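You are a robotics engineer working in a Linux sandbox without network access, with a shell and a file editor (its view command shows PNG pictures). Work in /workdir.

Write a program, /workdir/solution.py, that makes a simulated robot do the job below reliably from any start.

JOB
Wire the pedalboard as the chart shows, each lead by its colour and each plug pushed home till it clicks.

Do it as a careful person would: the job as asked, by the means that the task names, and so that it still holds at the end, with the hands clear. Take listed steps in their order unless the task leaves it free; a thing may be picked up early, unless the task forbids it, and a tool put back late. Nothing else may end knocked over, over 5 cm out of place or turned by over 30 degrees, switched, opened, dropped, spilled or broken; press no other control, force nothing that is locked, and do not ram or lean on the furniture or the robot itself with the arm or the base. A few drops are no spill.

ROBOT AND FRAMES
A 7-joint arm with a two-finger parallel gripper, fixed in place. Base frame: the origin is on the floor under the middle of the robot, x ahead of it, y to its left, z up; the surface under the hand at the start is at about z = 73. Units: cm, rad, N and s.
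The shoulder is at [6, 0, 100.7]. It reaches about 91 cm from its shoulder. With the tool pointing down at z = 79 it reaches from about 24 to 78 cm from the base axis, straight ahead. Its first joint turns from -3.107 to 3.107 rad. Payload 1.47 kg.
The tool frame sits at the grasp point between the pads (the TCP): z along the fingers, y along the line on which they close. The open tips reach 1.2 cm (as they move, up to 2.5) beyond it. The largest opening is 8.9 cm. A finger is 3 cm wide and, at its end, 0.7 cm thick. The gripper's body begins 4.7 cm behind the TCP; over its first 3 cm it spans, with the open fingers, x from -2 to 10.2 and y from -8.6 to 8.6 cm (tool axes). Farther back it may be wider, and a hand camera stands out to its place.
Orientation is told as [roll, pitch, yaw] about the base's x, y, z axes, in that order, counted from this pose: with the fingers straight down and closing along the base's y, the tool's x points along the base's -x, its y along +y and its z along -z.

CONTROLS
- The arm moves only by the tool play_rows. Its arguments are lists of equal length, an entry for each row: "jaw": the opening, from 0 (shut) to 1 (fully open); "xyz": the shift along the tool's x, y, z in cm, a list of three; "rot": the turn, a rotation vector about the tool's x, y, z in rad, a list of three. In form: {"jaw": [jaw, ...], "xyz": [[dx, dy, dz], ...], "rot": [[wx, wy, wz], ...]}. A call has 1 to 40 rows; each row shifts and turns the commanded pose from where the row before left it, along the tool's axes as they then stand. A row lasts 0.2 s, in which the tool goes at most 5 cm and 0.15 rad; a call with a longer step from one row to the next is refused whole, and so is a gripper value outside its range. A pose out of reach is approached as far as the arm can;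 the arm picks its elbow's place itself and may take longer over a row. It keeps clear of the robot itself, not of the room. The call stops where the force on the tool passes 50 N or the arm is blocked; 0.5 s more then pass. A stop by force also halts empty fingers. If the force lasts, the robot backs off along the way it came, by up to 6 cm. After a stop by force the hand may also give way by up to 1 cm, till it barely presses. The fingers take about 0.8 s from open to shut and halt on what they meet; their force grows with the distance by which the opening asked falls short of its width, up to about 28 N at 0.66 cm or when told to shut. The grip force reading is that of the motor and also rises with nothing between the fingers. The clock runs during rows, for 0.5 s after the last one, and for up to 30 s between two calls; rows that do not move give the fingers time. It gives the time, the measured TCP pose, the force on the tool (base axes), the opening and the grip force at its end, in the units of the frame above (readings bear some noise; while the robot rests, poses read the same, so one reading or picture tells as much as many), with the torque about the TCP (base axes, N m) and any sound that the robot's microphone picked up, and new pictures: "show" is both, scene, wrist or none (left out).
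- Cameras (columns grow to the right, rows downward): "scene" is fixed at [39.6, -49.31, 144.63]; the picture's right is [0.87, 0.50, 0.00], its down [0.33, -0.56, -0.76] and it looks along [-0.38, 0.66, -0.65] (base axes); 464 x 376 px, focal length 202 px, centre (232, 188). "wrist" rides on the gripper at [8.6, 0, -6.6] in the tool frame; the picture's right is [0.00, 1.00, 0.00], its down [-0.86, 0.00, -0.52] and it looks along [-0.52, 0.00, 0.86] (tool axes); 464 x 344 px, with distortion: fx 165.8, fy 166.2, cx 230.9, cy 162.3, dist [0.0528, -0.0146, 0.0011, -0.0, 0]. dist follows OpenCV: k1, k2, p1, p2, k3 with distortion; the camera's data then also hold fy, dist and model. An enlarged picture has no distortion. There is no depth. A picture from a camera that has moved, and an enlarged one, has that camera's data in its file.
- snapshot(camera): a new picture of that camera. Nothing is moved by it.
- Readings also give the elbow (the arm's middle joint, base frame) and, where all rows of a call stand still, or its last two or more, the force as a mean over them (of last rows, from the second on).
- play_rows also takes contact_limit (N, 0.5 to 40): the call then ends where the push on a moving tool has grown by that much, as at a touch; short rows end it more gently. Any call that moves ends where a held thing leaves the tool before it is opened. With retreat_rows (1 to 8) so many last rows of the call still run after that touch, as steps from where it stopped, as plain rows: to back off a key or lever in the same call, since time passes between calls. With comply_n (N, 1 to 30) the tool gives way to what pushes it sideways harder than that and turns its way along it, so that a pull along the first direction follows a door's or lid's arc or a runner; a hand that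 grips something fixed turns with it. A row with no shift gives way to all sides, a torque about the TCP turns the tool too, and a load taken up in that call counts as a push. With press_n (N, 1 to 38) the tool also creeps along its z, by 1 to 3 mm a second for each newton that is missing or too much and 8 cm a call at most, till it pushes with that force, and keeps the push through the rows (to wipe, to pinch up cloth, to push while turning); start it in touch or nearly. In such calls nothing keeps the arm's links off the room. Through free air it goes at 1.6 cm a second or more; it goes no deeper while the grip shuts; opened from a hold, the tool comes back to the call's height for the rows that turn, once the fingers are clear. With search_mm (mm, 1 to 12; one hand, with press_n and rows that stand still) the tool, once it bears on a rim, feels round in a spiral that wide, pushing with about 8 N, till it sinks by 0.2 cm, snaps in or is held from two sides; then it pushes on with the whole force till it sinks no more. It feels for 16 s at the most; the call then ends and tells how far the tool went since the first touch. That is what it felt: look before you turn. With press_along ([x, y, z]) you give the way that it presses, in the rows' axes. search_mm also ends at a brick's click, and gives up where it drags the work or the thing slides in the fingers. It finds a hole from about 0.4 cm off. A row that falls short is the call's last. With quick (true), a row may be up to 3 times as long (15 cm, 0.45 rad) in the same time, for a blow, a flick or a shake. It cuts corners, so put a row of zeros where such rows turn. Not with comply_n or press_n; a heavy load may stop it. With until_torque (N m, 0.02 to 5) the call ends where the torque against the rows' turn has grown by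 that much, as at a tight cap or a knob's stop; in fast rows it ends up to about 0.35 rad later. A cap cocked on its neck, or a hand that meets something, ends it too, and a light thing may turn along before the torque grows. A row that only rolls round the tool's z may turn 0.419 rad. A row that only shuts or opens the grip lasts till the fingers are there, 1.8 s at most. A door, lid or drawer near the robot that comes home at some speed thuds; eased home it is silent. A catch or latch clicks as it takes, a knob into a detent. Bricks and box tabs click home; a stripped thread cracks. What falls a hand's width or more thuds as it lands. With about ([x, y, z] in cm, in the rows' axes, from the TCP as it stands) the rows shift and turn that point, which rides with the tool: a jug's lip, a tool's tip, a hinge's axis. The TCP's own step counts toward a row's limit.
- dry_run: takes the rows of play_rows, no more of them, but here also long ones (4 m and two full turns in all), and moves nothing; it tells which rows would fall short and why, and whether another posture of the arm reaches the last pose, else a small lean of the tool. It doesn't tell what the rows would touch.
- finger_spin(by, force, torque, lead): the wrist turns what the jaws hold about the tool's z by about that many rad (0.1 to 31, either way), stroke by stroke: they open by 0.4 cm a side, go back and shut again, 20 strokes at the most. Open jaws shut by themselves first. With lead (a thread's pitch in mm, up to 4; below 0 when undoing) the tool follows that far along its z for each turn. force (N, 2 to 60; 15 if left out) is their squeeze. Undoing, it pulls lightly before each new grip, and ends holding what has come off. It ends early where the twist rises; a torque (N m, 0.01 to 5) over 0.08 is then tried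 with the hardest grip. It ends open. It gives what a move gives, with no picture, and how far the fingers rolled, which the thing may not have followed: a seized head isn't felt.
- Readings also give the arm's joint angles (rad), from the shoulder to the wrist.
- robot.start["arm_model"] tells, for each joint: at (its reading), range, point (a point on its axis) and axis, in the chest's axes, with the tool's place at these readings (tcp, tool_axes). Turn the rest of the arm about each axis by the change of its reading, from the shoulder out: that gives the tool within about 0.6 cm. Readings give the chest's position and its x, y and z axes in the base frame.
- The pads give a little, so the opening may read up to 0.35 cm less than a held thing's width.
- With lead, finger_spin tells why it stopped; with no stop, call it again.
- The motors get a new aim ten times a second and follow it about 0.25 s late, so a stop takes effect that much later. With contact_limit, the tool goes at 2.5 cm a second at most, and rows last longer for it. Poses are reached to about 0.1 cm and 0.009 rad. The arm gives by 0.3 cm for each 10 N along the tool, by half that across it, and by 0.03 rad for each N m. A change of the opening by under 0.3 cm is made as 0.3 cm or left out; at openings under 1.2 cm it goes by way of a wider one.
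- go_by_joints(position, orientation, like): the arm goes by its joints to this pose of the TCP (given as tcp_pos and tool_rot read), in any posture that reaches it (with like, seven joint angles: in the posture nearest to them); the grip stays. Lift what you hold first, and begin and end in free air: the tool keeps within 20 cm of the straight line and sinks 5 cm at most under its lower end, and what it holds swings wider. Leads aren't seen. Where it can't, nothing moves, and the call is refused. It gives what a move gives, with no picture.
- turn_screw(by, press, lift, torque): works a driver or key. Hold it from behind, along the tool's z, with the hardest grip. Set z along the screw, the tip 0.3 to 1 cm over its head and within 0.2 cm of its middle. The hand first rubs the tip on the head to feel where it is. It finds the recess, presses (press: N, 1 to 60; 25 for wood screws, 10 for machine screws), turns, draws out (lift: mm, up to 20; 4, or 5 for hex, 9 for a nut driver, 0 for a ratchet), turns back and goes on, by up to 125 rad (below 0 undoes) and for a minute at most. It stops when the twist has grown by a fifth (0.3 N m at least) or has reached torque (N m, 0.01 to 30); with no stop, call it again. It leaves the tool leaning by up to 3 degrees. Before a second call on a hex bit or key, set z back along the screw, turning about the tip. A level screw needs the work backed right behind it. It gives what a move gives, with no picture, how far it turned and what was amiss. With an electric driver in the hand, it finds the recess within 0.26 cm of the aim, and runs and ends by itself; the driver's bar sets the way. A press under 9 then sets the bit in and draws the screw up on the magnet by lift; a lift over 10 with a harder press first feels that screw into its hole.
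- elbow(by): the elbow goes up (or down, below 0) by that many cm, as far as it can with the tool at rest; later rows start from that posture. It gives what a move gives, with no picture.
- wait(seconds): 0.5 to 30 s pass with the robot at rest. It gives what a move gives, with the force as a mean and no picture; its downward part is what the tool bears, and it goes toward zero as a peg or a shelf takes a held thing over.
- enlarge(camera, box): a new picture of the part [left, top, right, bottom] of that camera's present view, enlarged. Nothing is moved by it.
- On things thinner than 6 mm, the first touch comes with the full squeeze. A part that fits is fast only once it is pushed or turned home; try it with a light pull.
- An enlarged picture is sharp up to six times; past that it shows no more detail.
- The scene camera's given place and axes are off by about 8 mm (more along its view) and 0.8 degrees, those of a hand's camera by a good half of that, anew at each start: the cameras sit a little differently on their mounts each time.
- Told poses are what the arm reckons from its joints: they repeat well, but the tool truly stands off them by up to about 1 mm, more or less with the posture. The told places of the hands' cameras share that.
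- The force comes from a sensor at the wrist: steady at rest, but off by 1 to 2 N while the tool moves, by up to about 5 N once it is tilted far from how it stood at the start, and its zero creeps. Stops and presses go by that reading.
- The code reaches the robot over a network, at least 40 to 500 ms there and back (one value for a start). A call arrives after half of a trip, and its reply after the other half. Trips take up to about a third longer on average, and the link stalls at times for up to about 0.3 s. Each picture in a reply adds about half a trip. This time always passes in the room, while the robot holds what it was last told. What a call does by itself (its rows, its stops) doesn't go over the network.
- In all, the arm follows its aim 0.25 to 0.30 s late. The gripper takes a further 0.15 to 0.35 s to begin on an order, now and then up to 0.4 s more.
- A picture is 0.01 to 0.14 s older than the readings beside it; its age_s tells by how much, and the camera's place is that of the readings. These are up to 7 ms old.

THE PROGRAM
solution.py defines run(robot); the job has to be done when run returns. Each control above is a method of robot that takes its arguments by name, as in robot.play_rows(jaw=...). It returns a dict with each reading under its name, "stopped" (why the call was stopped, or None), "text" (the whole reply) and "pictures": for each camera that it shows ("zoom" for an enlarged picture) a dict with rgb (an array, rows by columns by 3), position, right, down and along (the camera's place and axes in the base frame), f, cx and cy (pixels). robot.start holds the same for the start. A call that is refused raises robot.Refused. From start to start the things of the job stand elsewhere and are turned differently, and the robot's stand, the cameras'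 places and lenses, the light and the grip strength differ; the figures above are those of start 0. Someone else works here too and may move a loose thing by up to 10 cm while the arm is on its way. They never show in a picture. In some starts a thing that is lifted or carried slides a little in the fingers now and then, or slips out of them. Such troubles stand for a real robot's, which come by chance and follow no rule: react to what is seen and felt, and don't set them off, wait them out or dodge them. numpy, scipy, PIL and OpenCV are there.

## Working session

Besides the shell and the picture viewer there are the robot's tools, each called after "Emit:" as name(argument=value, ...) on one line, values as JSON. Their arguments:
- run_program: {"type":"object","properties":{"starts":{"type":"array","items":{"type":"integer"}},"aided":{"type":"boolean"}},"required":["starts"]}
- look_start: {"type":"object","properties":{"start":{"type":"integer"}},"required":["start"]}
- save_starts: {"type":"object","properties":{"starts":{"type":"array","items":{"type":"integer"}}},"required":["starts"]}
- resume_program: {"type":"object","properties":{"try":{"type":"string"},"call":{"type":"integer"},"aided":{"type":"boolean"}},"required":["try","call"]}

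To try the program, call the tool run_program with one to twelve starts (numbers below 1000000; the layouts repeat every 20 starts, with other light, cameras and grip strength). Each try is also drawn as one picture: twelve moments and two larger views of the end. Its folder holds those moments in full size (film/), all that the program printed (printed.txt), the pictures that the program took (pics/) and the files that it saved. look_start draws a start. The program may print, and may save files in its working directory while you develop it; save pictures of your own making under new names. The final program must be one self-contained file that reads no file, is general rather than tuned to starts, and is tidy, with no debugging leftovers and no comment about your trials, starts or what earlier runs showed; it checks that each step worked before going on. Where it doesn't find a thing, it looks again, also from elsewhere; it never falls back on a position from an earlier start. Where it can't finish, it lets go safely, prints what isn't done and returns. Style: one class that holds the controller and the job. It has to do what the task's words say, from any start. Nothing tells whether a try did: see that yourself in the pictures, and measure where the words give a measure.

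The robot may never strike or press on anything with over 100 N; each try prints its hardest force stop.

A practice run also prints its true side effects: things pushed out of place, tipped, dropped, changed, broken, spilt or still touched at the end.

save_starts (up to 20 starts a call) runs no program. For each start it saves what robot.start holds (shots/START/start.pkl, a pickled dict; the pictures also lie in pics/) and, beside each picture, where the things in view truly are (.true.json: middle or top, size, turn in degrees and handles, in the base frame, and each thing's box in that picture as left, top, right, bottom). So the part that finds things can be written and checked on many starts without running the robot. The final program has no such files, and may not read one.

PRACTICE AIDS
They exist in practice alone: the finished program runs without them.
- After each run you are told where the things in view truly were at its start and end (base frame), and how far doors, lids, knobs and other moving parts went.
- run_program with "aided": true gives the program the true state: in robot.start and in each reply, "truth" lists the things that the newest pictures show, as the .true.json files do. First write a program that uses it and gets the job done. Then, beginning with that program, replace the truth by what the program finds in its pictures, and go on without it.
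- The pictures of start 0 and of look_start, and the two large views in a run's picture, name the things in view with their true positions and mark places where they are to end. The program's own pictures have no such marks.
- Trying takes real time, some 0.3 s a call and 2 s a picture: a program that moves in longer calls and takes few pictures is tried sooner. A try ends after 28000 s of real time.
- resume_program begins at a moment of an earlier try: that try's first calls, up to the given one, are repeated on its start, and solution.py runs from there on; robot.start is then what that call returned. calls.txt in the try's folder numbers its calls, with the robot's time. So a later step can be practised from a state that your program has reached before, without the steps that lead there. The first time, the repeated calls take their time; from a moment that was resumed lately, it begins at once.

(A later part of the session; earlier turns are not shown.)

View /workdir/dev/m_scene0.png

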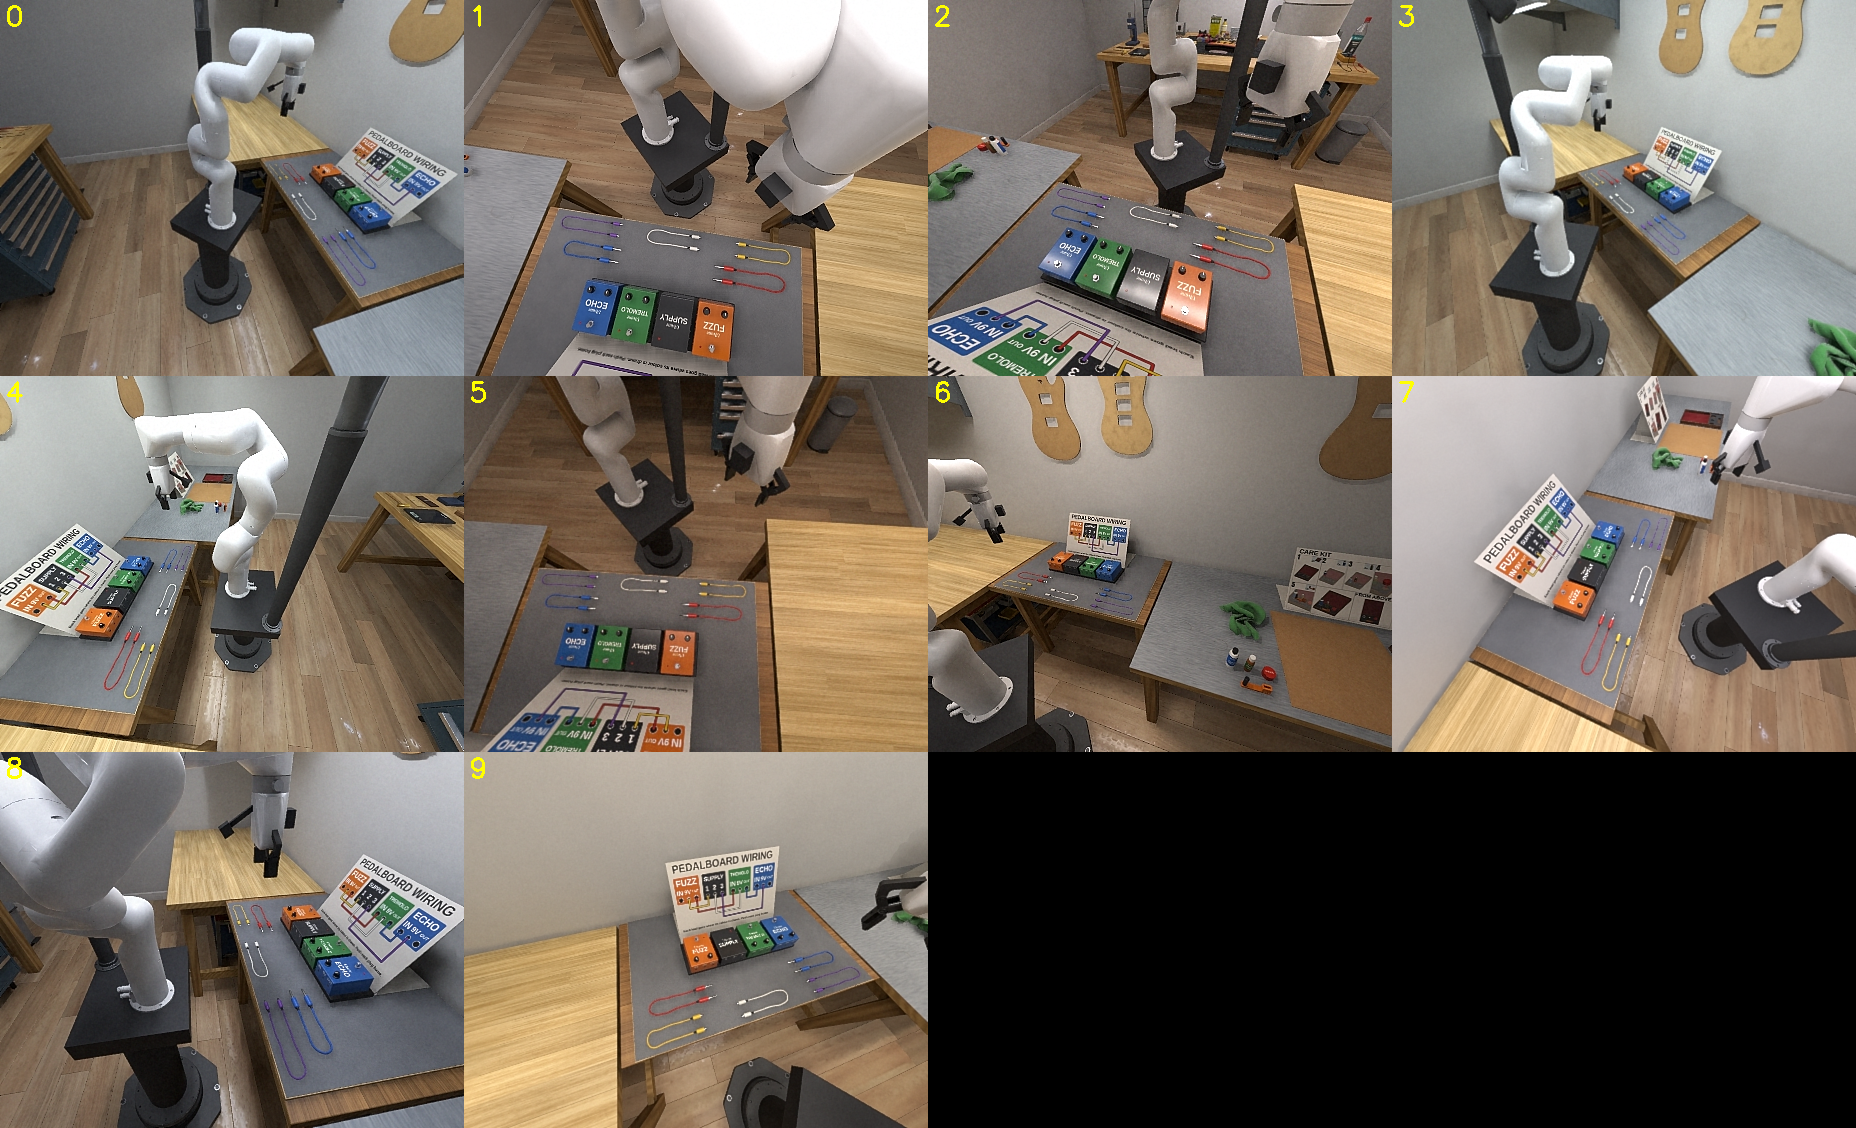

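View /workdir/dev/m_wrist0.png

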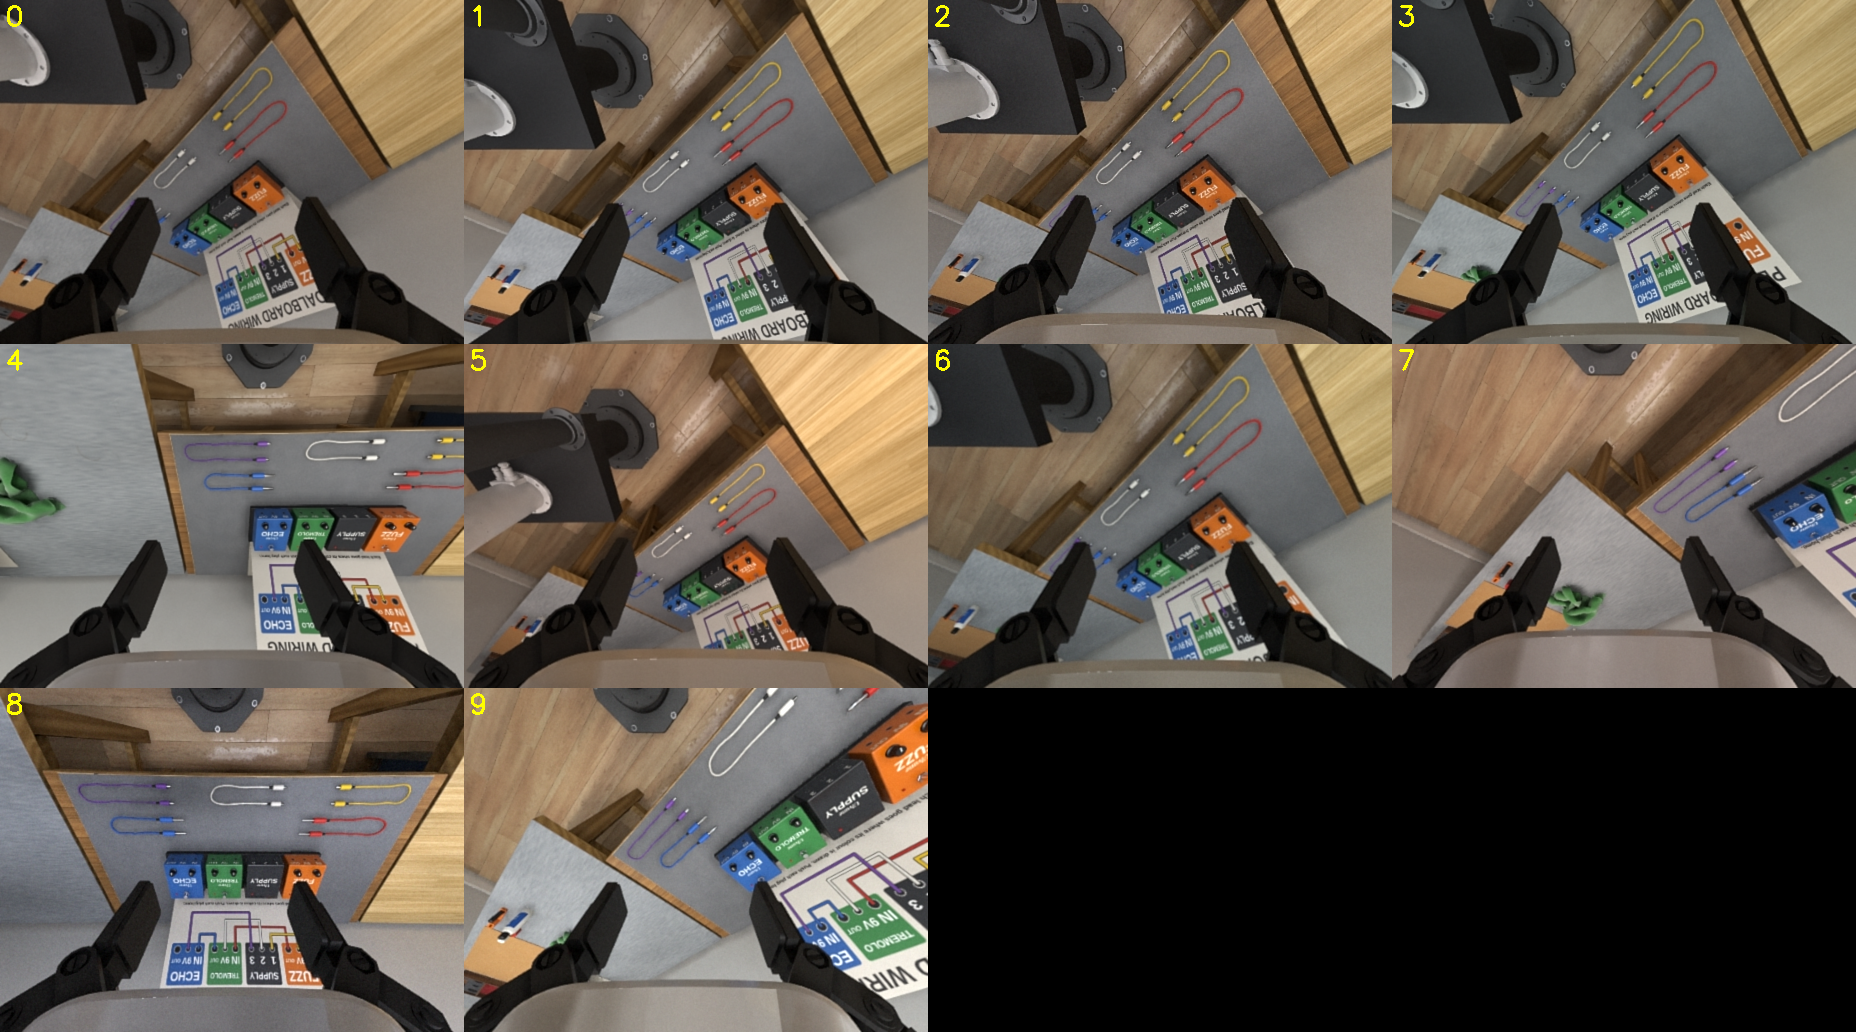

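View /workdir/dev/m_scene1.png

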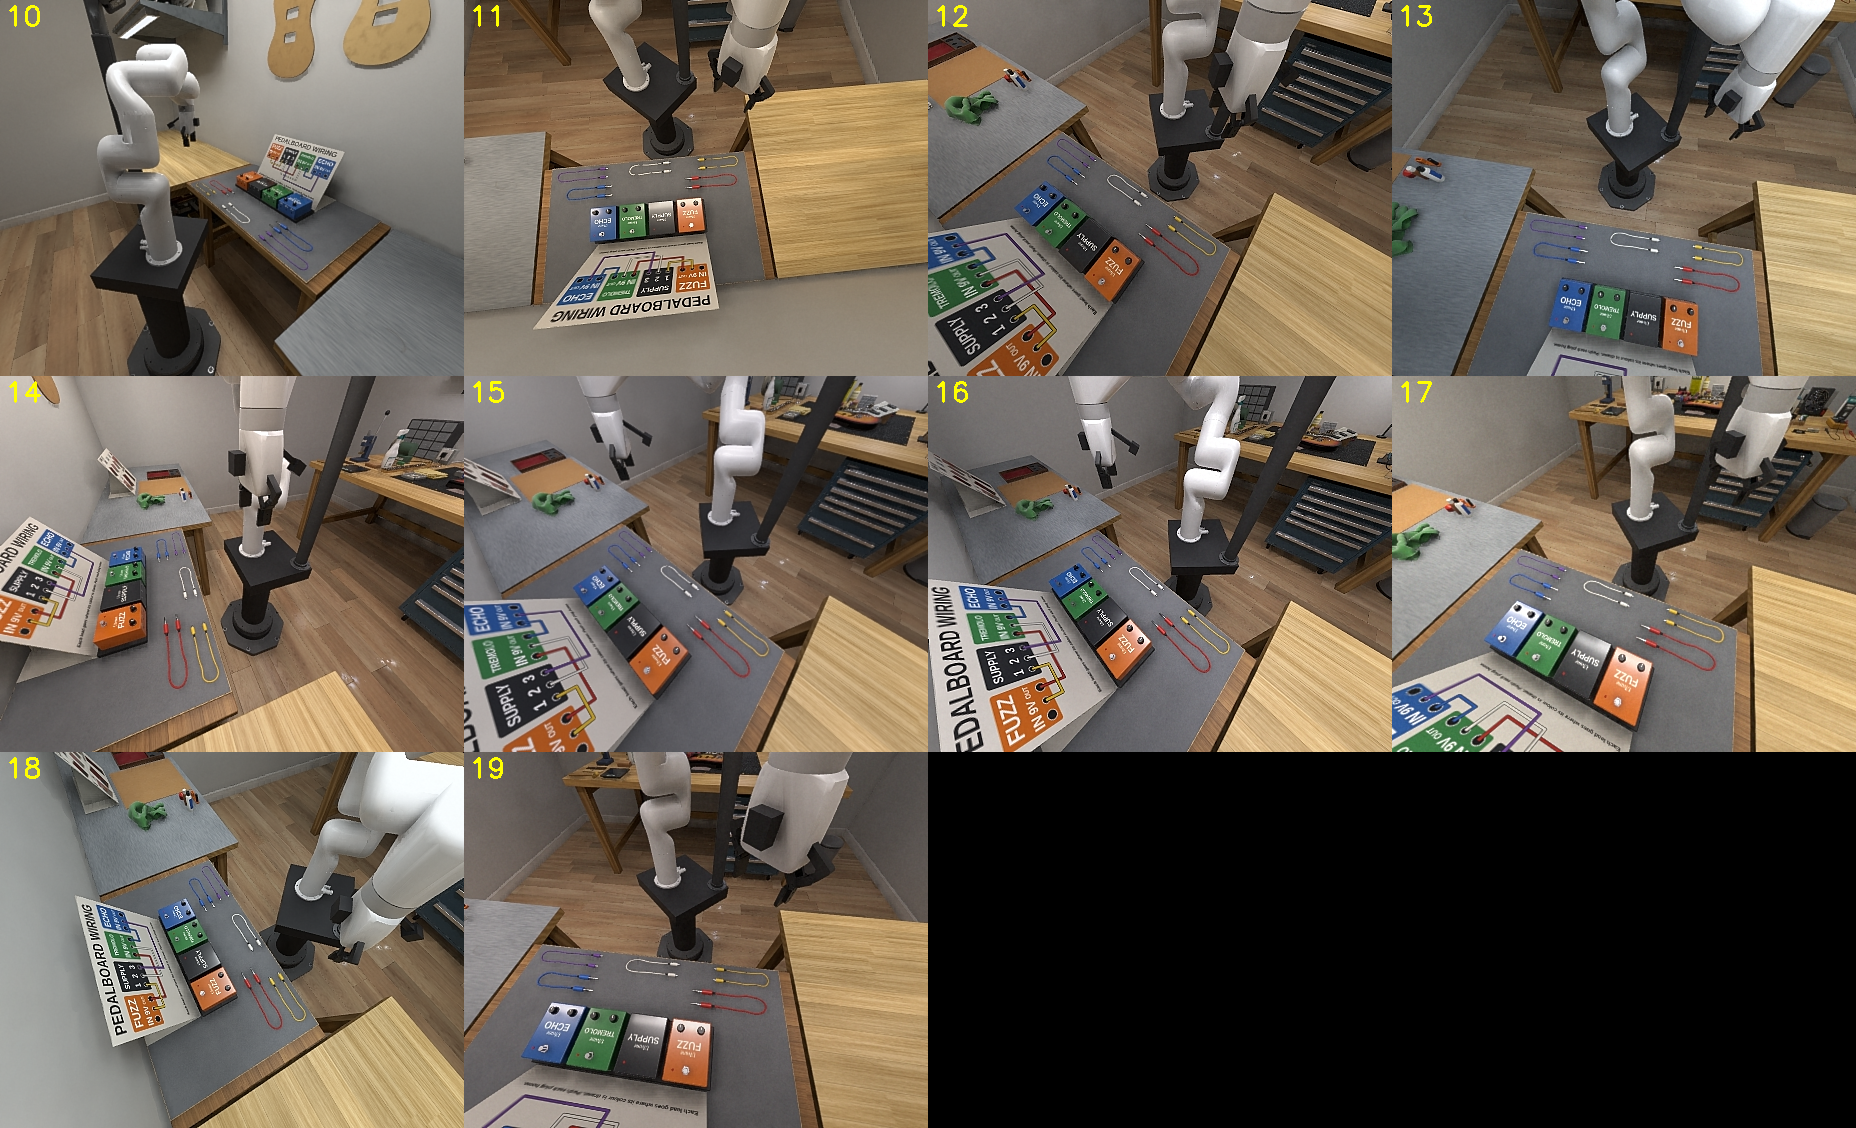

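View /workdir/dev/m_wrist1.png

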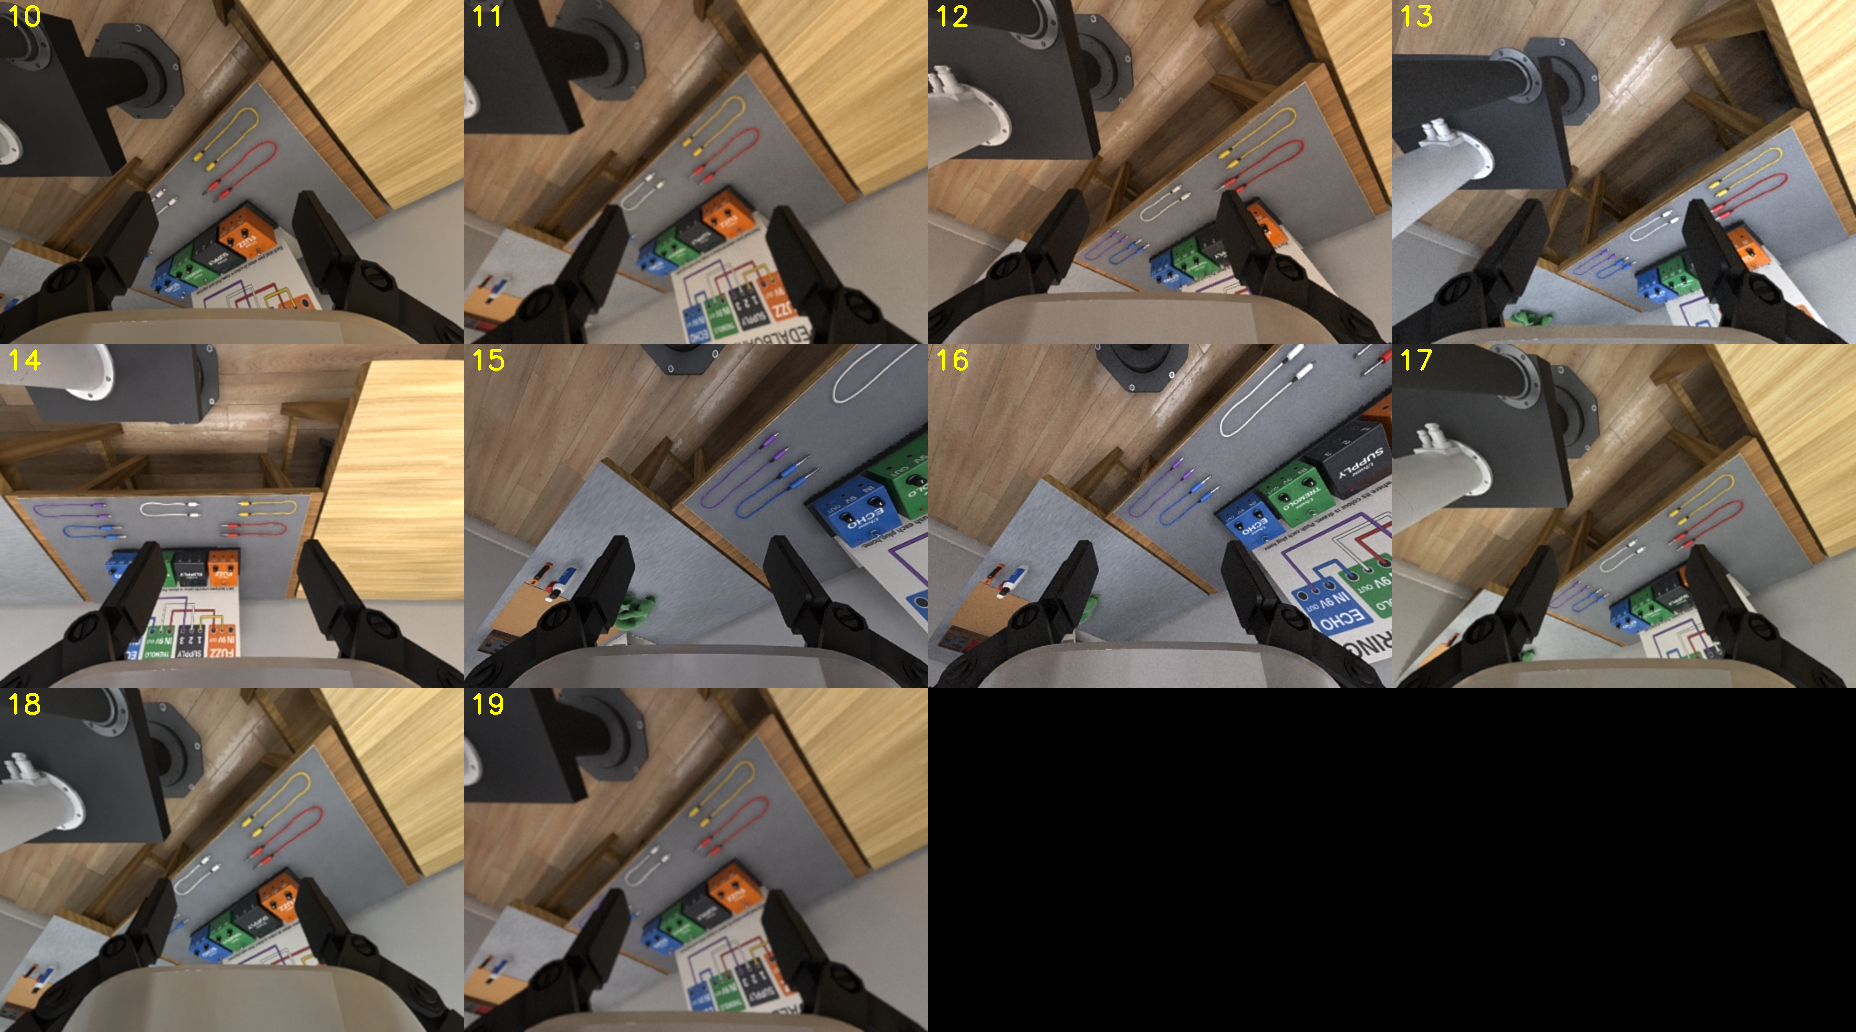

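```bash
cd /workdir; python3 -c "
import pickle,json,numpy as np
for i in range(20):
    d=pickle.load(open(f'shots/{i}/start.pkl','rb'))
    if i==0: print(d.keys())
    P=d['pictures']
    w=P['wrist']
    print(i,d['tcp_pos'],d['tool_rot'],P['scene']['position'],P['scene']['f'], w['f'],np.round(w['position']-d['tcp_pos'],2),w['along'],w.get('dist'), d['chest position'],d['arm_model']['point'][0],d['joint angles'])
    T={}
    for c in ['scene','wrist']:
        for t in json.load(open(f'shots/{i}/pics/000_{c}.true.json'))['things']:
            T[(t['name'],tuple(t['centre']))]=t
    print('     ',' '.join(f'{k[0][:3]}({k[1][0]},{k[1][1]},{k[1][2]};{t[\"yaw\"]:.0f})' for k,t in sorted(T.items()) if 'plug' in k[0]))
    print('     ',[k for k in T if 'plug' not in k[0] and 'lead' not in k[0]])
"
```

```text
dict_keys(['stopped', 'text', 'time', 'tcp_pos', 'tool_rot', 'wrist_force', 'torque', 'opening', 'grasp_force', 'joint angles', 'elbow', 'chest position', 'chest axes', 'pictures', 'arm_model'])
0 [14.79, 44.29, 110.97] [-0.002, 0.0, 0.0] [ 39.6  -49.31 144.63] 202.1 165.8 [-8.55  0.    6.67] [ 0.5165 -0.0016 -0.8562] [ 0.0528 -0.0146  0.0011 -0.      0.    ] [-0.02, 0.01, 100.7] [6.0, 0.0, 0.0] [1.349, -0.08, 0.024, 1.721, 0.002, 1.503, -1.768]
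      blu(53.8,17.7,74.7;134) blu(56.5,20.4,74.7;153) red(27.6,43.8,74.7;125) red(30.3,46.4,74.7;134) whi(29.5,30.6,74.5;132) whi(32.2,33.3,74.5;132) yel(18.7,41.3,74.5;143) yel(21.3,44.0,74.5;139)
      []
1 [4.55, 48.21, 108.23] [0.0, 0.0, 0.0] [ 21.78  49.71 144.32] 204.6 165.8 [-8.63 -0.08  6.68] [ 5.166e-01  7.000e-04 -8.562e-01] [ 0.0528 -0.0146  0.0011 -0.      0.    ] [-0.02, 0.0, 100.69] [6.0, 0.0, 0.0] [1.595, 0.014, 0.007, 1.695, 0.0, 1.433, -1.541]
      blu(42.2,29.5,74.7;127) blu(44.9,32.2,74.7;169) pur(37.0,23.4,74.5;135) pur(39.7,26.1,74.5;135) red(16.1,55.7,74.7;118) red(18.7,58.3,74.7;134) whi(17.9,42.5,74.5;129) whi(20.6,45.2,74.5;134) yel(7.1,53.3,74.5;140) yel(9.8,55.9,74.5;141)
      []
2 [7.73, 43.4, 108.83] [0.0, 0.0, 0.0] [ 39.69  64.37 128.53] 188.1 165.8 [-8.59 -0.1   6.66] [ 5.171e-01  3.000e-04 -8.560e-01] [ 0.0528 -0.0146  0.0011 -0.      0.    ] [0.03, 0.0, 100.7] [6.0, 0.0, 0.0] [1.52, -0.148, 0.009, 1.855, 0.002, 1.436, -1.613]
      blu(43.7,21.4,74.7;134) blu(46.3,24.1,74.7;153) red(17.3,47.3,74.7;126) red(19.9,50.0,74.7;135) whi(19.3,34.1,74.5;132) whi(21.9,36.8,74.5;132) yel(8.4,44.8,74.5;144) yel(11.0,47.5,74.5;139)
      []
3 [10.85, 51.16, 110.74] [0.0, 0.0, 0.0] [ 39.85 -49.15 144.72] 221.4 165.8 [-8.52 -0.04  6.66] [ 5.160e-01 -3.000e-04 -8.566e-01] [ 0.0528 -0.0146  0.0011 -0.      0.    ] [-0.0, 0.01, 100.71] [6.0, 0.0, 0.0] [1.464, 0.138, 0.012, 1.471, -0.002, 1.532, -1.665]
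      blu(41.3,30.8,74.7;134) blu(44.0,33.5,74.7;153) pur(36.1,24.7,74.5;130) pur(38.8,27.4,74.5;139) red(15.0,56.8,74.7;125) red(17.6,59.5,74.7;134) whi(16.9,43.7,74.5;132) whi(19.6,46.4,74.5;132) yel(6.1,54.4,74.5;143) yel(8.7,57.1,74.5;139)
      [('pedalboard', (39.0, 55.5, 78.4))]
4 [38.04, -18.14, 110.21] [-0.002, -0.002, 0.0] [  5.06  49.29 144.55] 169.2 165.8 [-8.74  0.05  6.68] [ 5.161e-01 -7.000e-04 -8.565e-01] [ 0.0528 -0.0146  0.0011 -0.      0.    ] [-0.0, -0.0, 100.71] [6.0, 0.0, 0.0] [-0.644, -0.368, 0.101, 2.018, 0.037, 1.489, 2.59]
      blu(45.5,-9.7,74.7;89) blu(49.4,-9.7,74.7;107) pur(37.6,-10.4,74.5;85) pur(41.4,-10.4,74.5;94) red(45.5,27.3,74.7;80) red(49.3,27.3,74.7;89) whi(37.5,16.6,74.5;87) whi(41.3,16.6,74.5;87) yel(37.5,31.9,74.5;98) yel(41.3,31.9,74.5;94)
      []
5 [-6.87, 47.65, 110.37] [-0.002, 0.0, -0.002] [ 21.65  64.59 143.88] 196.1 165.8 [-8.71 -0.02  6.65] [ 0.5181 -0.0018 -0.8554] [ 0.0528 -0.0146  0.0011 -0.      0.    ] [0.02, -0.02, 100.69] [6.0, 0.0, 0.0] [1.812, 0.063, 0.024, 1.574, -0.002, 1.504, -1.304]
      blu(43.2,28.7,74.7;134) blu(45.9,31.4,74.7;152) pur(40.7,25.3,74.5;138) red(17.1,54.9,74.7;125) red(19.8,57.6,74.7;134) whi(18.9,41.7,74.5;131) whi(21.6,44.4,74.5;131) yel(8.2,52.5,74.5;143) yel(10.9,55.2,74.5;138)
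      []
6 [16.44, 48.91, 107.38] [0.0, 0.0, 0.0] [ 40.41 -49.25 144.7 ] 193.2 165.8 [-8.55 -0.02  6.66] [ 0.5174 -0.0013 -0.8558] [ 0.0528 -0.0146  0.0011 -0.      0.    ] [-0.01, 0.0, 100.7] [6.0, 0.0, 0.0] [1.354, 0.075, 0.007, 1.646, 0.0, 1.422, -1.782]
      blu(49.3,29.5,74.7;127) blu(52.0,32.2,74.7;169) pur(44.1,23.4,74.5;135) red(23.1,55.7,74.7;118) red(25.8,58.3,74.7;134) whi(25.0,42.5,74.5;129) whi(27.7,45.2,74.5;134) yel(14.2,53.3,74.5;140) yel(16.9,55.9,74.5;141)
      [('pedalboard', (47.1, 54.2, 78.4))]
7 [43.83, 9.33, 104.18] [-0.002, 0.0, 0.0] [  5.48  64.78 144.41] 183.7 165.8 [-8.59 -0.07  6.7 ] [ 5.152e-01  2.000e-04 -8.571e-01] [ 0.0528 -0.0146  0.0011 -0.      0.    ] [-0.0, 0.01, 100.7] [6.0, 0.0, 0.0] [1.541, -0.677, -0.976, 2.1, -0.548, 1.482, -2.402]
      blu(49.3,36.6,74.7;127) blu(52.0,39.2,74.7;169) pur(44.1,30.5,74.5;135) pur(46.8,33.1,74.5;135) red(23.1,62.7,74.7;118) red(25.8,65.4,74.7;134) yel(14.2,60.3,74.5;140) yel(16.9,63.0,74.5;141)
      []
8 [38.75, 5.65, 108.59] [0.0, 0.0, 0.0] [ 22.14 -49.18 128.67] 238.4 165.8 [-8.7  -0.03  6.65] [ 0.5168  0.002  -0.8561] [ 0.0528 -0.0146  0.0011 -0.      0.    ] [-0.02, 0.0, 100.72] [6.0, 0.0, 0.0] [1.339, -0.799, -0.75, 2.128, -0.511, 1.648, -2.423]
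      blu(45.7,-9.0,74.7;82) blu(49.5,-9.0,74.7;124) pur(37.7,-9.6,74.5;90) pur(41.5,-9.6,74.5;90) red(45.7,28.0,74.7;73) red(49.5,28.0,74.7;89) whi(37.7,17.4,74.5;84) whi(41.5,17.4,74.5;89) yel(37.7,32.6,74.5;95) yel(41.5,32.6,74.5;96)
      [('pedalboard', (61.6, 10.0, 78.4))]
9 [38.81, 25.16, 105.92] [0.0, 0.0, 0.002] [  5.54  50.29 128.46] 155.5 165.8 [-8.69 -0.07  6.65] [ 5.171e-01 -2.000e-04 -8.559e-01] [ 0.0528 -0.0146  0.0011 -0.      0.    ] [0.01, -0.01, 100.69] [6.0, 0.0, 0.0] [0.717, -0.223, -0.056, 2.012, -0.012, 1.353, -2.477]
      blu(45.8,25.9,74.7;127) blu(48.4,28.6,74.7;169) pur(40.5,19.9,74.5;135) pur(43.2,22.5,74.5;135) red(19.6,52.1,74.7;118) red(22.3,54.8,74.7;134) whi(21.4,38.9,74.5;129) whi(24.1,41.6,74.5;134) yel(10.7,49.7,74.5;140) yel(13.3,52.4,74.5;141)
      [('pedalboard', (43.6, 50.6, 78.4))]
10 [0.69, 49.69, 100.94] [0.0, 0.0, 0.0] [ 39.85 -49.08 128.82] 204.3 165.8 [-8.67  0.08  6.67] [ 5.164e-01 -1.000e-04 -8.563e-01] [ 0.0528 -0.0146  0.0011 -0.      0.    ] [0.01, 0.0, 100.7] [6.0, 0.0, 0.0] [1.674, 0.077, 0.003, 1.827, 0.0, 1.237, -1.464]
      blu(45.8,18.9,74.7;127) blu(48.4,21.6,74.7;169) red(19.6,45.0,74.7;118) red(22.3,47.7,74.7;134) whi(21.4,31.9,74.5;129) whi(24.1,34.6,74.5;134) yel(10.7,42.7,74.5;140) yel(13.3,45.3,74.5;141)
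      []
11 [9.19, 52.04, 106.38] [0.0, 0.0, 0.0] [ 39.83  64.86 144.29] 169.7 165.8 [-8.55 -0.07  6.68] [ 5.167e-01  4.000e-04 -8.562e-01] [ 0.0528 -0.0146  0.0011 -0.      0.    ] [0.0, 0.01, 100.71] [6.0, 0.0, 0.0] [1.506, 0.147, 0.003, 1.585, 0.0, 1.41, -1.632]
      blu(52.8,25.9,74.7;127) blu(55.5,28.6,74.7;169) red(26.7,52.1,74.7;118) red(29.3,54.8,74.7;134) whi(28.5,38.9,74.5;129) whi(31.2,41.6,74.5;134) yel(17.7,49.7,74.5;140) yel(20.4,52.4,74.5;141)
      []
12 [3.76, 37.32, 102.64] [0.0, 0.0, 0.0] [ 21.94  64.59 128.35] 155.5 165.8 [-8.57 -0.01  6.65] [ 5.180e-01 -1.000e-04 -8.554e-01] [ 0.0528 -0.0146  0.0011 -0.      0.    ] [0.0, 0.0, 100.69] [6.0, 0.0, 0.0] [1.602, -0.354, 0.024, 2.224, 0.009, 1.272, -1.518]
      blu(49.3,29.5,74.7;127) blu(52.0,32.2,74.7;169) pur(44.1,23.4,74.5;135) pur(46.8,26.1,74.5;135) red(23.1,55.7,74.7;118) red(25.8,58.3,74.7;134) whi(25.0,42.5,74.5;129) whi(27.7,45.2,74.5;134) yel(14.2,53.3,74.5;140) yel(16.9,55.9,74.5;141)
      []
13 [-4.52, 36.07, 102.68] [0.0, 0.002, -0.002] [ 39.77  49.67 144.34] 191.9 165.8 [-8.61  0.12  6.71] [ 0.5165 -0.0009 -0.8563] [ 0.0528 -0.0146  0.0011 -0.      0.    ] [-0.0, 0.01, 100.71] [6.0, 0.0, 0.0] [1.85, -0.349, 0.003, 2.218, 0.002, 1.271, -1.288]
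      blu(49.3,36.6,74.7;127) blu(52.0,39.2,74.7;169) pur(44.1,30.5,74.5;135) pur(46.8,33.1,74.5;135) red(23.1,62.7,74.7;118) red(25.8,65.4,74.7;134) whi(25.0,49.6,74.5;129) whi(27.7,52.2,74.5;134) yel(14.2,60.3,74.5;140) yel(16.9,63.0,74.5;141)
      []
14 [21.62, 28.81, 110.49] [-0.002, 0.0, 0.0] [ 39.73  64.27 128.61] 181.1 165.8 [-8.66 -0.1   6.66] [ 0.5165 -0.0011 -0.8563] [ 0.0528 -0.0146  0.0011 -0.      0.    ] [0.0, 0.01, 100.71] [6.0, 0.0, 0.0] [1.072, -0.497, 0.002, 2.112, 0.0, 1.529, -2.07]
      blu(45.7,-9.0,74.7;82) blu(49.5,-9.0,74.7;124) pur(37.7,-9.6,74.5;90) pur(41.5,-9.6,74.5;90) red(45.7,28.0,74.7;73) red(49.5,28.0,74.7;89) whi(37.7,17.4,74.5;84) whi(41.5,17.4,74.5;89) yel(37.7,32.6,74.5;95) yel(41.5,32.6,74.5;96)
      []
15 [42.79, 6.0, 101.76] [-0.002, 0.002, 0.002] [ 21.97  64.41 128.44] 155.5 165.8 [-8.51  0.01  6.68] [ 5.175e-01 -2.000e-04 -8.556e-01] [ 0.0528 -0.0146  0.0011 -0.      0.    ] [0.0, 0.02, 100.7] [6.0, 0.0, 0.0] [1.464, -0.782, -0.97, 2.204, -0.623, 1.473, -2.41]
      blu(45.8,25.9,74.7;127) blu(48.4,28.6,74.7;169) pur(40.5,19.9,74.5;135) pur(43.2,22.5,74.5;135) red(19.6,52.1,74.7;118) red(22.3,54.8,74.7;134) yel(10.7,49.7,74.5;140) yel(13.3,52.4,74.5;141)
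      []
16 [37.94, 8.71, 106.5] [0.0, 0.002, 0.002] [ 21.99  64.33 128.51] 159.8 165.8 [-8.52  0.01  6.67] [ 5.167e-01  4.000e-04 -8.561e-01] [ 0.0528 -0.0146  0.0011 -0.      0.    ] [0.01, -0.01, 100.69] [6.0, 0.0, 0.0] [1.148, -0.667, -0.63, 2.211, -0.374, 1.504, -2.489]
      blu(45.8,18.9,74.7;127) blu(48.4,21.6,74.7;169) pur(40.5,12.8,74.5;135) pur(43.2,15.5,74.5;135) red(19.6,45.0,74.7;118) red(22.3,47.7,74.7;134) whi(21.4,31.9,74.5;129) whi(24.1,34.6,74.5;134) yel(10.7,42.7,74.5;140) yel(13.3,45.3,74.5;141)
      []
17 [2.38, 35.68, 104.91] [-0.001, -0.002, -0.002] [ 39.76  64.43 128.46] 173.5 165.8 [-8.71  0.07  6.66] [ 0.519  -0.0022 -0.8548] [ 0.0528 -0.0146  0.0011 -0.      0.    ] [-0.01, 0.0, 100.7] [6.0, 0.0, 0.0] [1.676, -0.408, -0.002, 2.204, -0.003, 1.347, -1.466]
      blu(52.8,25.9,74.7;127) blu(55.5,28.6,74.7;169) pur(47.6,19.9,74.5;135) pur(50.3,22.5,74.5;135) red(26.7,52.1,74.7;118) red(29.3,54.8,74.7;134) whi(28.5,38.9,74.5;129) whi(31.2,41.6,74.5;134) yel(17.7,49.7,74.5;140) yel(20.4,52.4,74.5;141)
      []
18 [4.7, 39.18, 104.27] [0.0, 0.0, 0.0] [ 22.12  64.59 144.35] 195.8 165.8 [-8.37  0.01  6.34] [ 0.517   0.0016 -0.8559] [ 0.0528 -0.0146  0.0011 -0.      0.    ] [0.0, 0.0, 100.71] [6.0, 0.0, 0.0] [1.569, -0.293, 0.03, 2.124, 0.009, 1.311, -1.546]
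      blu(45.8,18.9,74.7;127) blu(48.4,21.6,74.7;169) red(19.6,45.0,74.7;118) red(22.3,47.7,74.7;134) whi(21.4,31.9,74.5;129) whi(24.1,34.6,74.5;134) yel(10.7,42.7,74.5;140) yel(13.3,45.3,74.5;141)
      []
19 [13.68, 50.21, 107.32] [0.0, 0.0, 0.0] [ 39.65  64.54 128.43] 172.4 165.8 [-8.61  0.1   6.66] [ 0.5177  0.0014 -0.8556] [ 0.0528 -0.0146  0.0011 -0.      0.    ] [-0.01, -0.01, 100.7] [6.0, 0.0, 0.0] [1.417, 0.101, 0.003, 1.616, 0.0, 1.424, -1.723]
      blu(52.8,25.9,74.7;127) blu(55.5,28.6,74.7;169) pur(47.6,19.9,74.5;135) pur(50.3,22.5,74.5;135) red(26.7,52.1,74.7;118) red(29.3,54.8,74.7;134) whi(28.5,38.9,74.5;129) whi(31.2,41.6,74.5;134) yel(17.7,49.7,74.5;140) yel(20.4,52.4,74.5;141)
      []
```

```bash
cd /workdir; cat > dev/base.py <<'EOF'
import numpy as np, cv2, os, sys, time, pickle
from scipy.spatial.transform import Rotation as Rot
R0=np.diag([-1.0,1.0,-1.0])
def rpy2R(r): return Rot.from_euler('xyz',r).as_matrix()@R0
def R2rpy(R): return Rot.from_matrix(R@R0.T).as_euler('xyz')
class Arm:
    def __init__(s,robot):
        s.r=robot; s.last=robot.start; s.jaw=1.0
        s.p=np.array(s.last['tcp_pos'],float); s.R=rpy2R(s.last['tool_rot'])
    def rows(s,p,R,step=4.0,turn=0.14,n=None):
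        d=np.array(p,float)-s.p; rv=Rot.from_matrix(s.R.T@R).as_rotvec()
        n=n or max(1,int(np.ceil(np.linalg.norm(d)/step)),int(np.ceil(np.linalg.norm(rv)/turn)))
        xyz=[];Rc=s.R
        for i in range(n):
            xyz.append((Rc.T@d/n).tolist()); Rc=Rc@Rot.from_rotvec(rv/n).as_matrix()
        return xyz,[(rv/n).tolist()]*n
    def go(s,p,R=None,jaw=None,step=4.0,show=None,**k):
        R=s.R if R is None else R
        if jaw is not None: s.jaw=jaw
        xyz,rot=s.rows(p,R,step)
        if show: k['show']=show
        s.last=s.r.play_rows(jaw=[s.jaw]*len(xyz),xyz=xyz,rot=rot,**k)
        s.p=np.array(s.last['tcp_pos'],float); s.R=rpy2R(s.last['tool_rot'])
        print('go',np.round(p,2),'->',s.last['text'].replace('\n',' | '))
        return s.last
EOF
cat dev/base.py > solution.py; cat >> solution.py <<'EOF'
def run(robot):
    print(os.getcwd(), os.listdir('.'), os.path.exists('/workdir/dev'))
    a=Arm(robot)
    a.go([46,10,100],rpy2R([0,0,0]),show='both')
    a.go([52,10,97],rpy2R([0,-0.6,0]),show='wrist')
    z=robot.enlarge(camera='wrist',box=[140,100,330,260]); print(z['text'],{k:v for k,v in z['pictures']['zoom'].items() if k!='rgb'},z['pictures']['zoom']['rgb'].shape)
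    a.go([50,10,88],rpy2R([0,-0.3,0]),show='wrist')
    z=robot.enlarge(camera='wrist',box=[160,120,310,230])
    a.go([49,10,82],rpy2R([0,-0.3,0]),show='wrist')
    z=robot.enlarge(camera='wrist',box=[160,120,310,230])
    a.go([48,22,85],rpy2R([0,0,0]),show='wrist')
    a.go([48,28,81],rpy2R([0,0,0]),show='wrist')
    z=robot.enlarge(camera='wrist',box=[160,100,310,210])
    a.go([40,32,81],rpy2R([0,0,0]),show='wrist')
    z=robot.enlarge(camera='wrist',box=[160,100,310,210])
    a.go([40,32,81],jaw=0.15,show='wrist')
    robot.wait(seconds=1)
    robot.snapshot(camera='wrist')
    robot.snapshot(camera='scene')
    z=robot.enlarge(camera='scene',box=[200,60,340,230])
EOF
```

```text
(no output)
```

Emit:
run_program(starts=[8], aided=true)

```text
start 8: the program ran to its end; ended at 17 s after 17 calls; force stops 0; side effects: none; picture: runs/002_start8/film.png
truly, at the start (base frame, cm): red patch lead middle [47.6, 39.5, 74.3]; red jack plug middle [45.7, 28.0, 74.7], turned 73.0 degrees; red jack plug middle [49.5, 28.0, 74.7], turned 89.0 degrees; blue patch lead middle [47.6, -19.0, 74.3]; blue jack plug middle [45.7, -9.0, 74.7], turned 82.0 degrees; blue jack plug middle [49.5, -9.0, 74.7], turned 124.0 degrees; yellow power lead middle [39.6, 41.8, 74.2]; yellow power plug middle [37.7, 32.6, 74.5], turned 95.0 degrees; yellow power plug middle [41.5, 32.6, 74.5], turned 96.0 degrees; white power lead middle [39.6, 8.0, 74.2]; white power plug middle [37.7, 17.4, 74.5], turned 84.0 degrees; white power plug middle [41.5, 17.4, 74.5], turned 89.0 degrees; purple power lead middle [39.6, -20.5, 74.2]; purple power plug middle [37.7, -9.6, 74.5], turned 90.0 degrees; purple power plug middle [41.5, -9.6, 74.5], turned 90.0 degrees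; pedalboard middle [61.6, 10.0, 78.4], turned -90.0 degrees
truly, at the end (base frame, cm): red patch lead middle [47.6, 39.5, 74.3]; red jack plug middle [45.7, 28.0, 74.7], turned 73.0 degrees; red jack plug middle [49.5, 28.0, 74.7], turned 89.0 degrees; blue patch lead middle [47.6, -19.0, 74.3]; blue jack plug middle [45.7, -9.0, 74.7], turned 82.0 degrees; blue jack plug middle [49.5, -9.0, 74.7], turned 124.0 degrees; yellow power lead middle [39.6, 41.8, 74.2]; yellow power plug middle [37.7, 32.6, 74.5], turned 95.0 degrees; yellow power plug middle [41.5, 32.6, 74.5], turned 96.0 degrees; white power lead middle [39.6, 8.0, 74.2]; white power plug middle [37.7, 17.4, 74.5], turned 84.0 degrees; white power plug middle [41.5, 17.4, 74.5], turned 89.0 degrees; purple power lead middle [39.6, -20.5, 74.2]; purple power plug middle [37.7, -9.6, 74.5], turned 90.0 degrees; purple power plug middle [41.5, -9.6, 74.5], turned 90.0 degrees; pedalboard middle [61.6, 10.0, 78.4], turned -90.0 degrees
2.286] | elbow: [11.49, -10.12, 128.18] | joints allow a turn about the tool's z of: [5.76, -1.047] | chest position: [-0.02, 0.0, 100.72] | chest axes: [[1.0, 0.0, 0.0], [0.0, 1.0, 0.0], [0.0, 0.0, 1.0]]
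go [49 10 82] -> time: 6.7 | tcp_pos: [49.01, 10.07, 82.03] | tool_rot: [0.0, -0.297, 0.0] | wrist_force: [0.0, 0.2, -0.1] | torque: [-0.03, 0.02, 0.02] | opening: 8.88 | grasp_force: 0.1 | joint angles: [1.963, -0.297, -1.798, 2.519, -0.939, 0.401, -2.18] | elbow: [14.4, -7.01, 128.4] | joints allow a turn about the tool's z of: [5.585, -1.047] | chest position: [-0.02, 0.0, 100.72] | chest axes: [[1.0, 0.0, 0.0], [0.0, 1.0, 0.0], [0.0, 0.0, 1.0]]
go [48 22 85] -> time: 8.6 | tcp_pos: [47.97, 21.96, 84.94] | tool_rot: [0.002, 0.002, -0.004] | wrist_force: [0.0, 0.0, 0.0] | torque: [-0.01, -0.02, 0.01] | opening: 8.88 | grasp_force: 0.1 | joint angles: [2.428, -0.541, -1.862, 2.152, -0.658, 0.934, -2.187] | elbow: [21.71, -6.91, 125.0] | joints allow a turn about the tool's z of: [5.585, -1.047] | chest position: [-0.02, 0.0, 100.72] | chest axes: [[1.0, 0.0001, 0.0], [-0.0001, 1.0, 0.0], [0.0, 0.0, 1.0]]
go [48 28 81] -> time: 10.0 | tcp_pos: [48.07, 28.02, 80.97] | tool_rot: [-0.003, -0.004, 0.0] | wrist_force: [-0.3, 0.2, 0.1] | torque: [-0.02, -0.04, 0.0] | opening: 8.88 | grasp_force: 0.1 | joint angles: [2.74, -0.66, -2.059, 2.044, -0.763, 0.908, -2.033] | elbow: [26.1, -3.5, 122.29] | joints allow a turn about the tool's z of: [5.236, -1.222] | chest position: [-0.02, 0.01, 100.72] | chest axes: [[1.0, 0.0001, 0.0], [-0.0001, 1.0, 0.0], [0.0, 0.0, 1.0]]
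go [40 32 81] -> time: 11.7 | tcp_pos: [39.96, 31.92, 81.03] | tool_rot: [-0.002, 0.0, 0.0] | wrist_force: [-0.1, -0.1, -0.1] | torque: [0.01, -0.01, 0.01] | opening: 8.88 | grasp_force: 0.3 | joint angles: [2.772, -0.571, -1.972, 2.201, -0.731, 0.843, -1.869] | elbow: [24.09, -1.89, 124.2] | joints allow a turn about the tool's z of: [5.061, -1.396] | chest position: [-0.02, 0.0, 100.72] | chest axes: [[1.0, 0.0, 0.0], [0.0, 1.0, 0.0], [0.0, 0.0, 1.0]]
go [40 32 81] -> time: 14.0 | tcp_pos: [40.01, 32.03, 81.03] | tool_rot: [0.0, 0.003, 0.0] | wrist_force: [0.0, -0.1, 0.0] | torque: [0.01, 0.0, 0.01] | opening: 1.28 | grasp_force: 0.0 | joint angles: [2.775, -0.576, -1.974, 2.196, -0.731, 0.846, -1.871] | elbow: [24.18, -1.78, 124.19] | joints allow a turn about the tool's z of: [5.061, -1.396] | chest position: [-0.02, 0.0, 100.72] | chest axes: [[1.0, 0.0, 0.0], [0.0, 1.0, 0.0], [0.0, 0.0, 1.0]]
```

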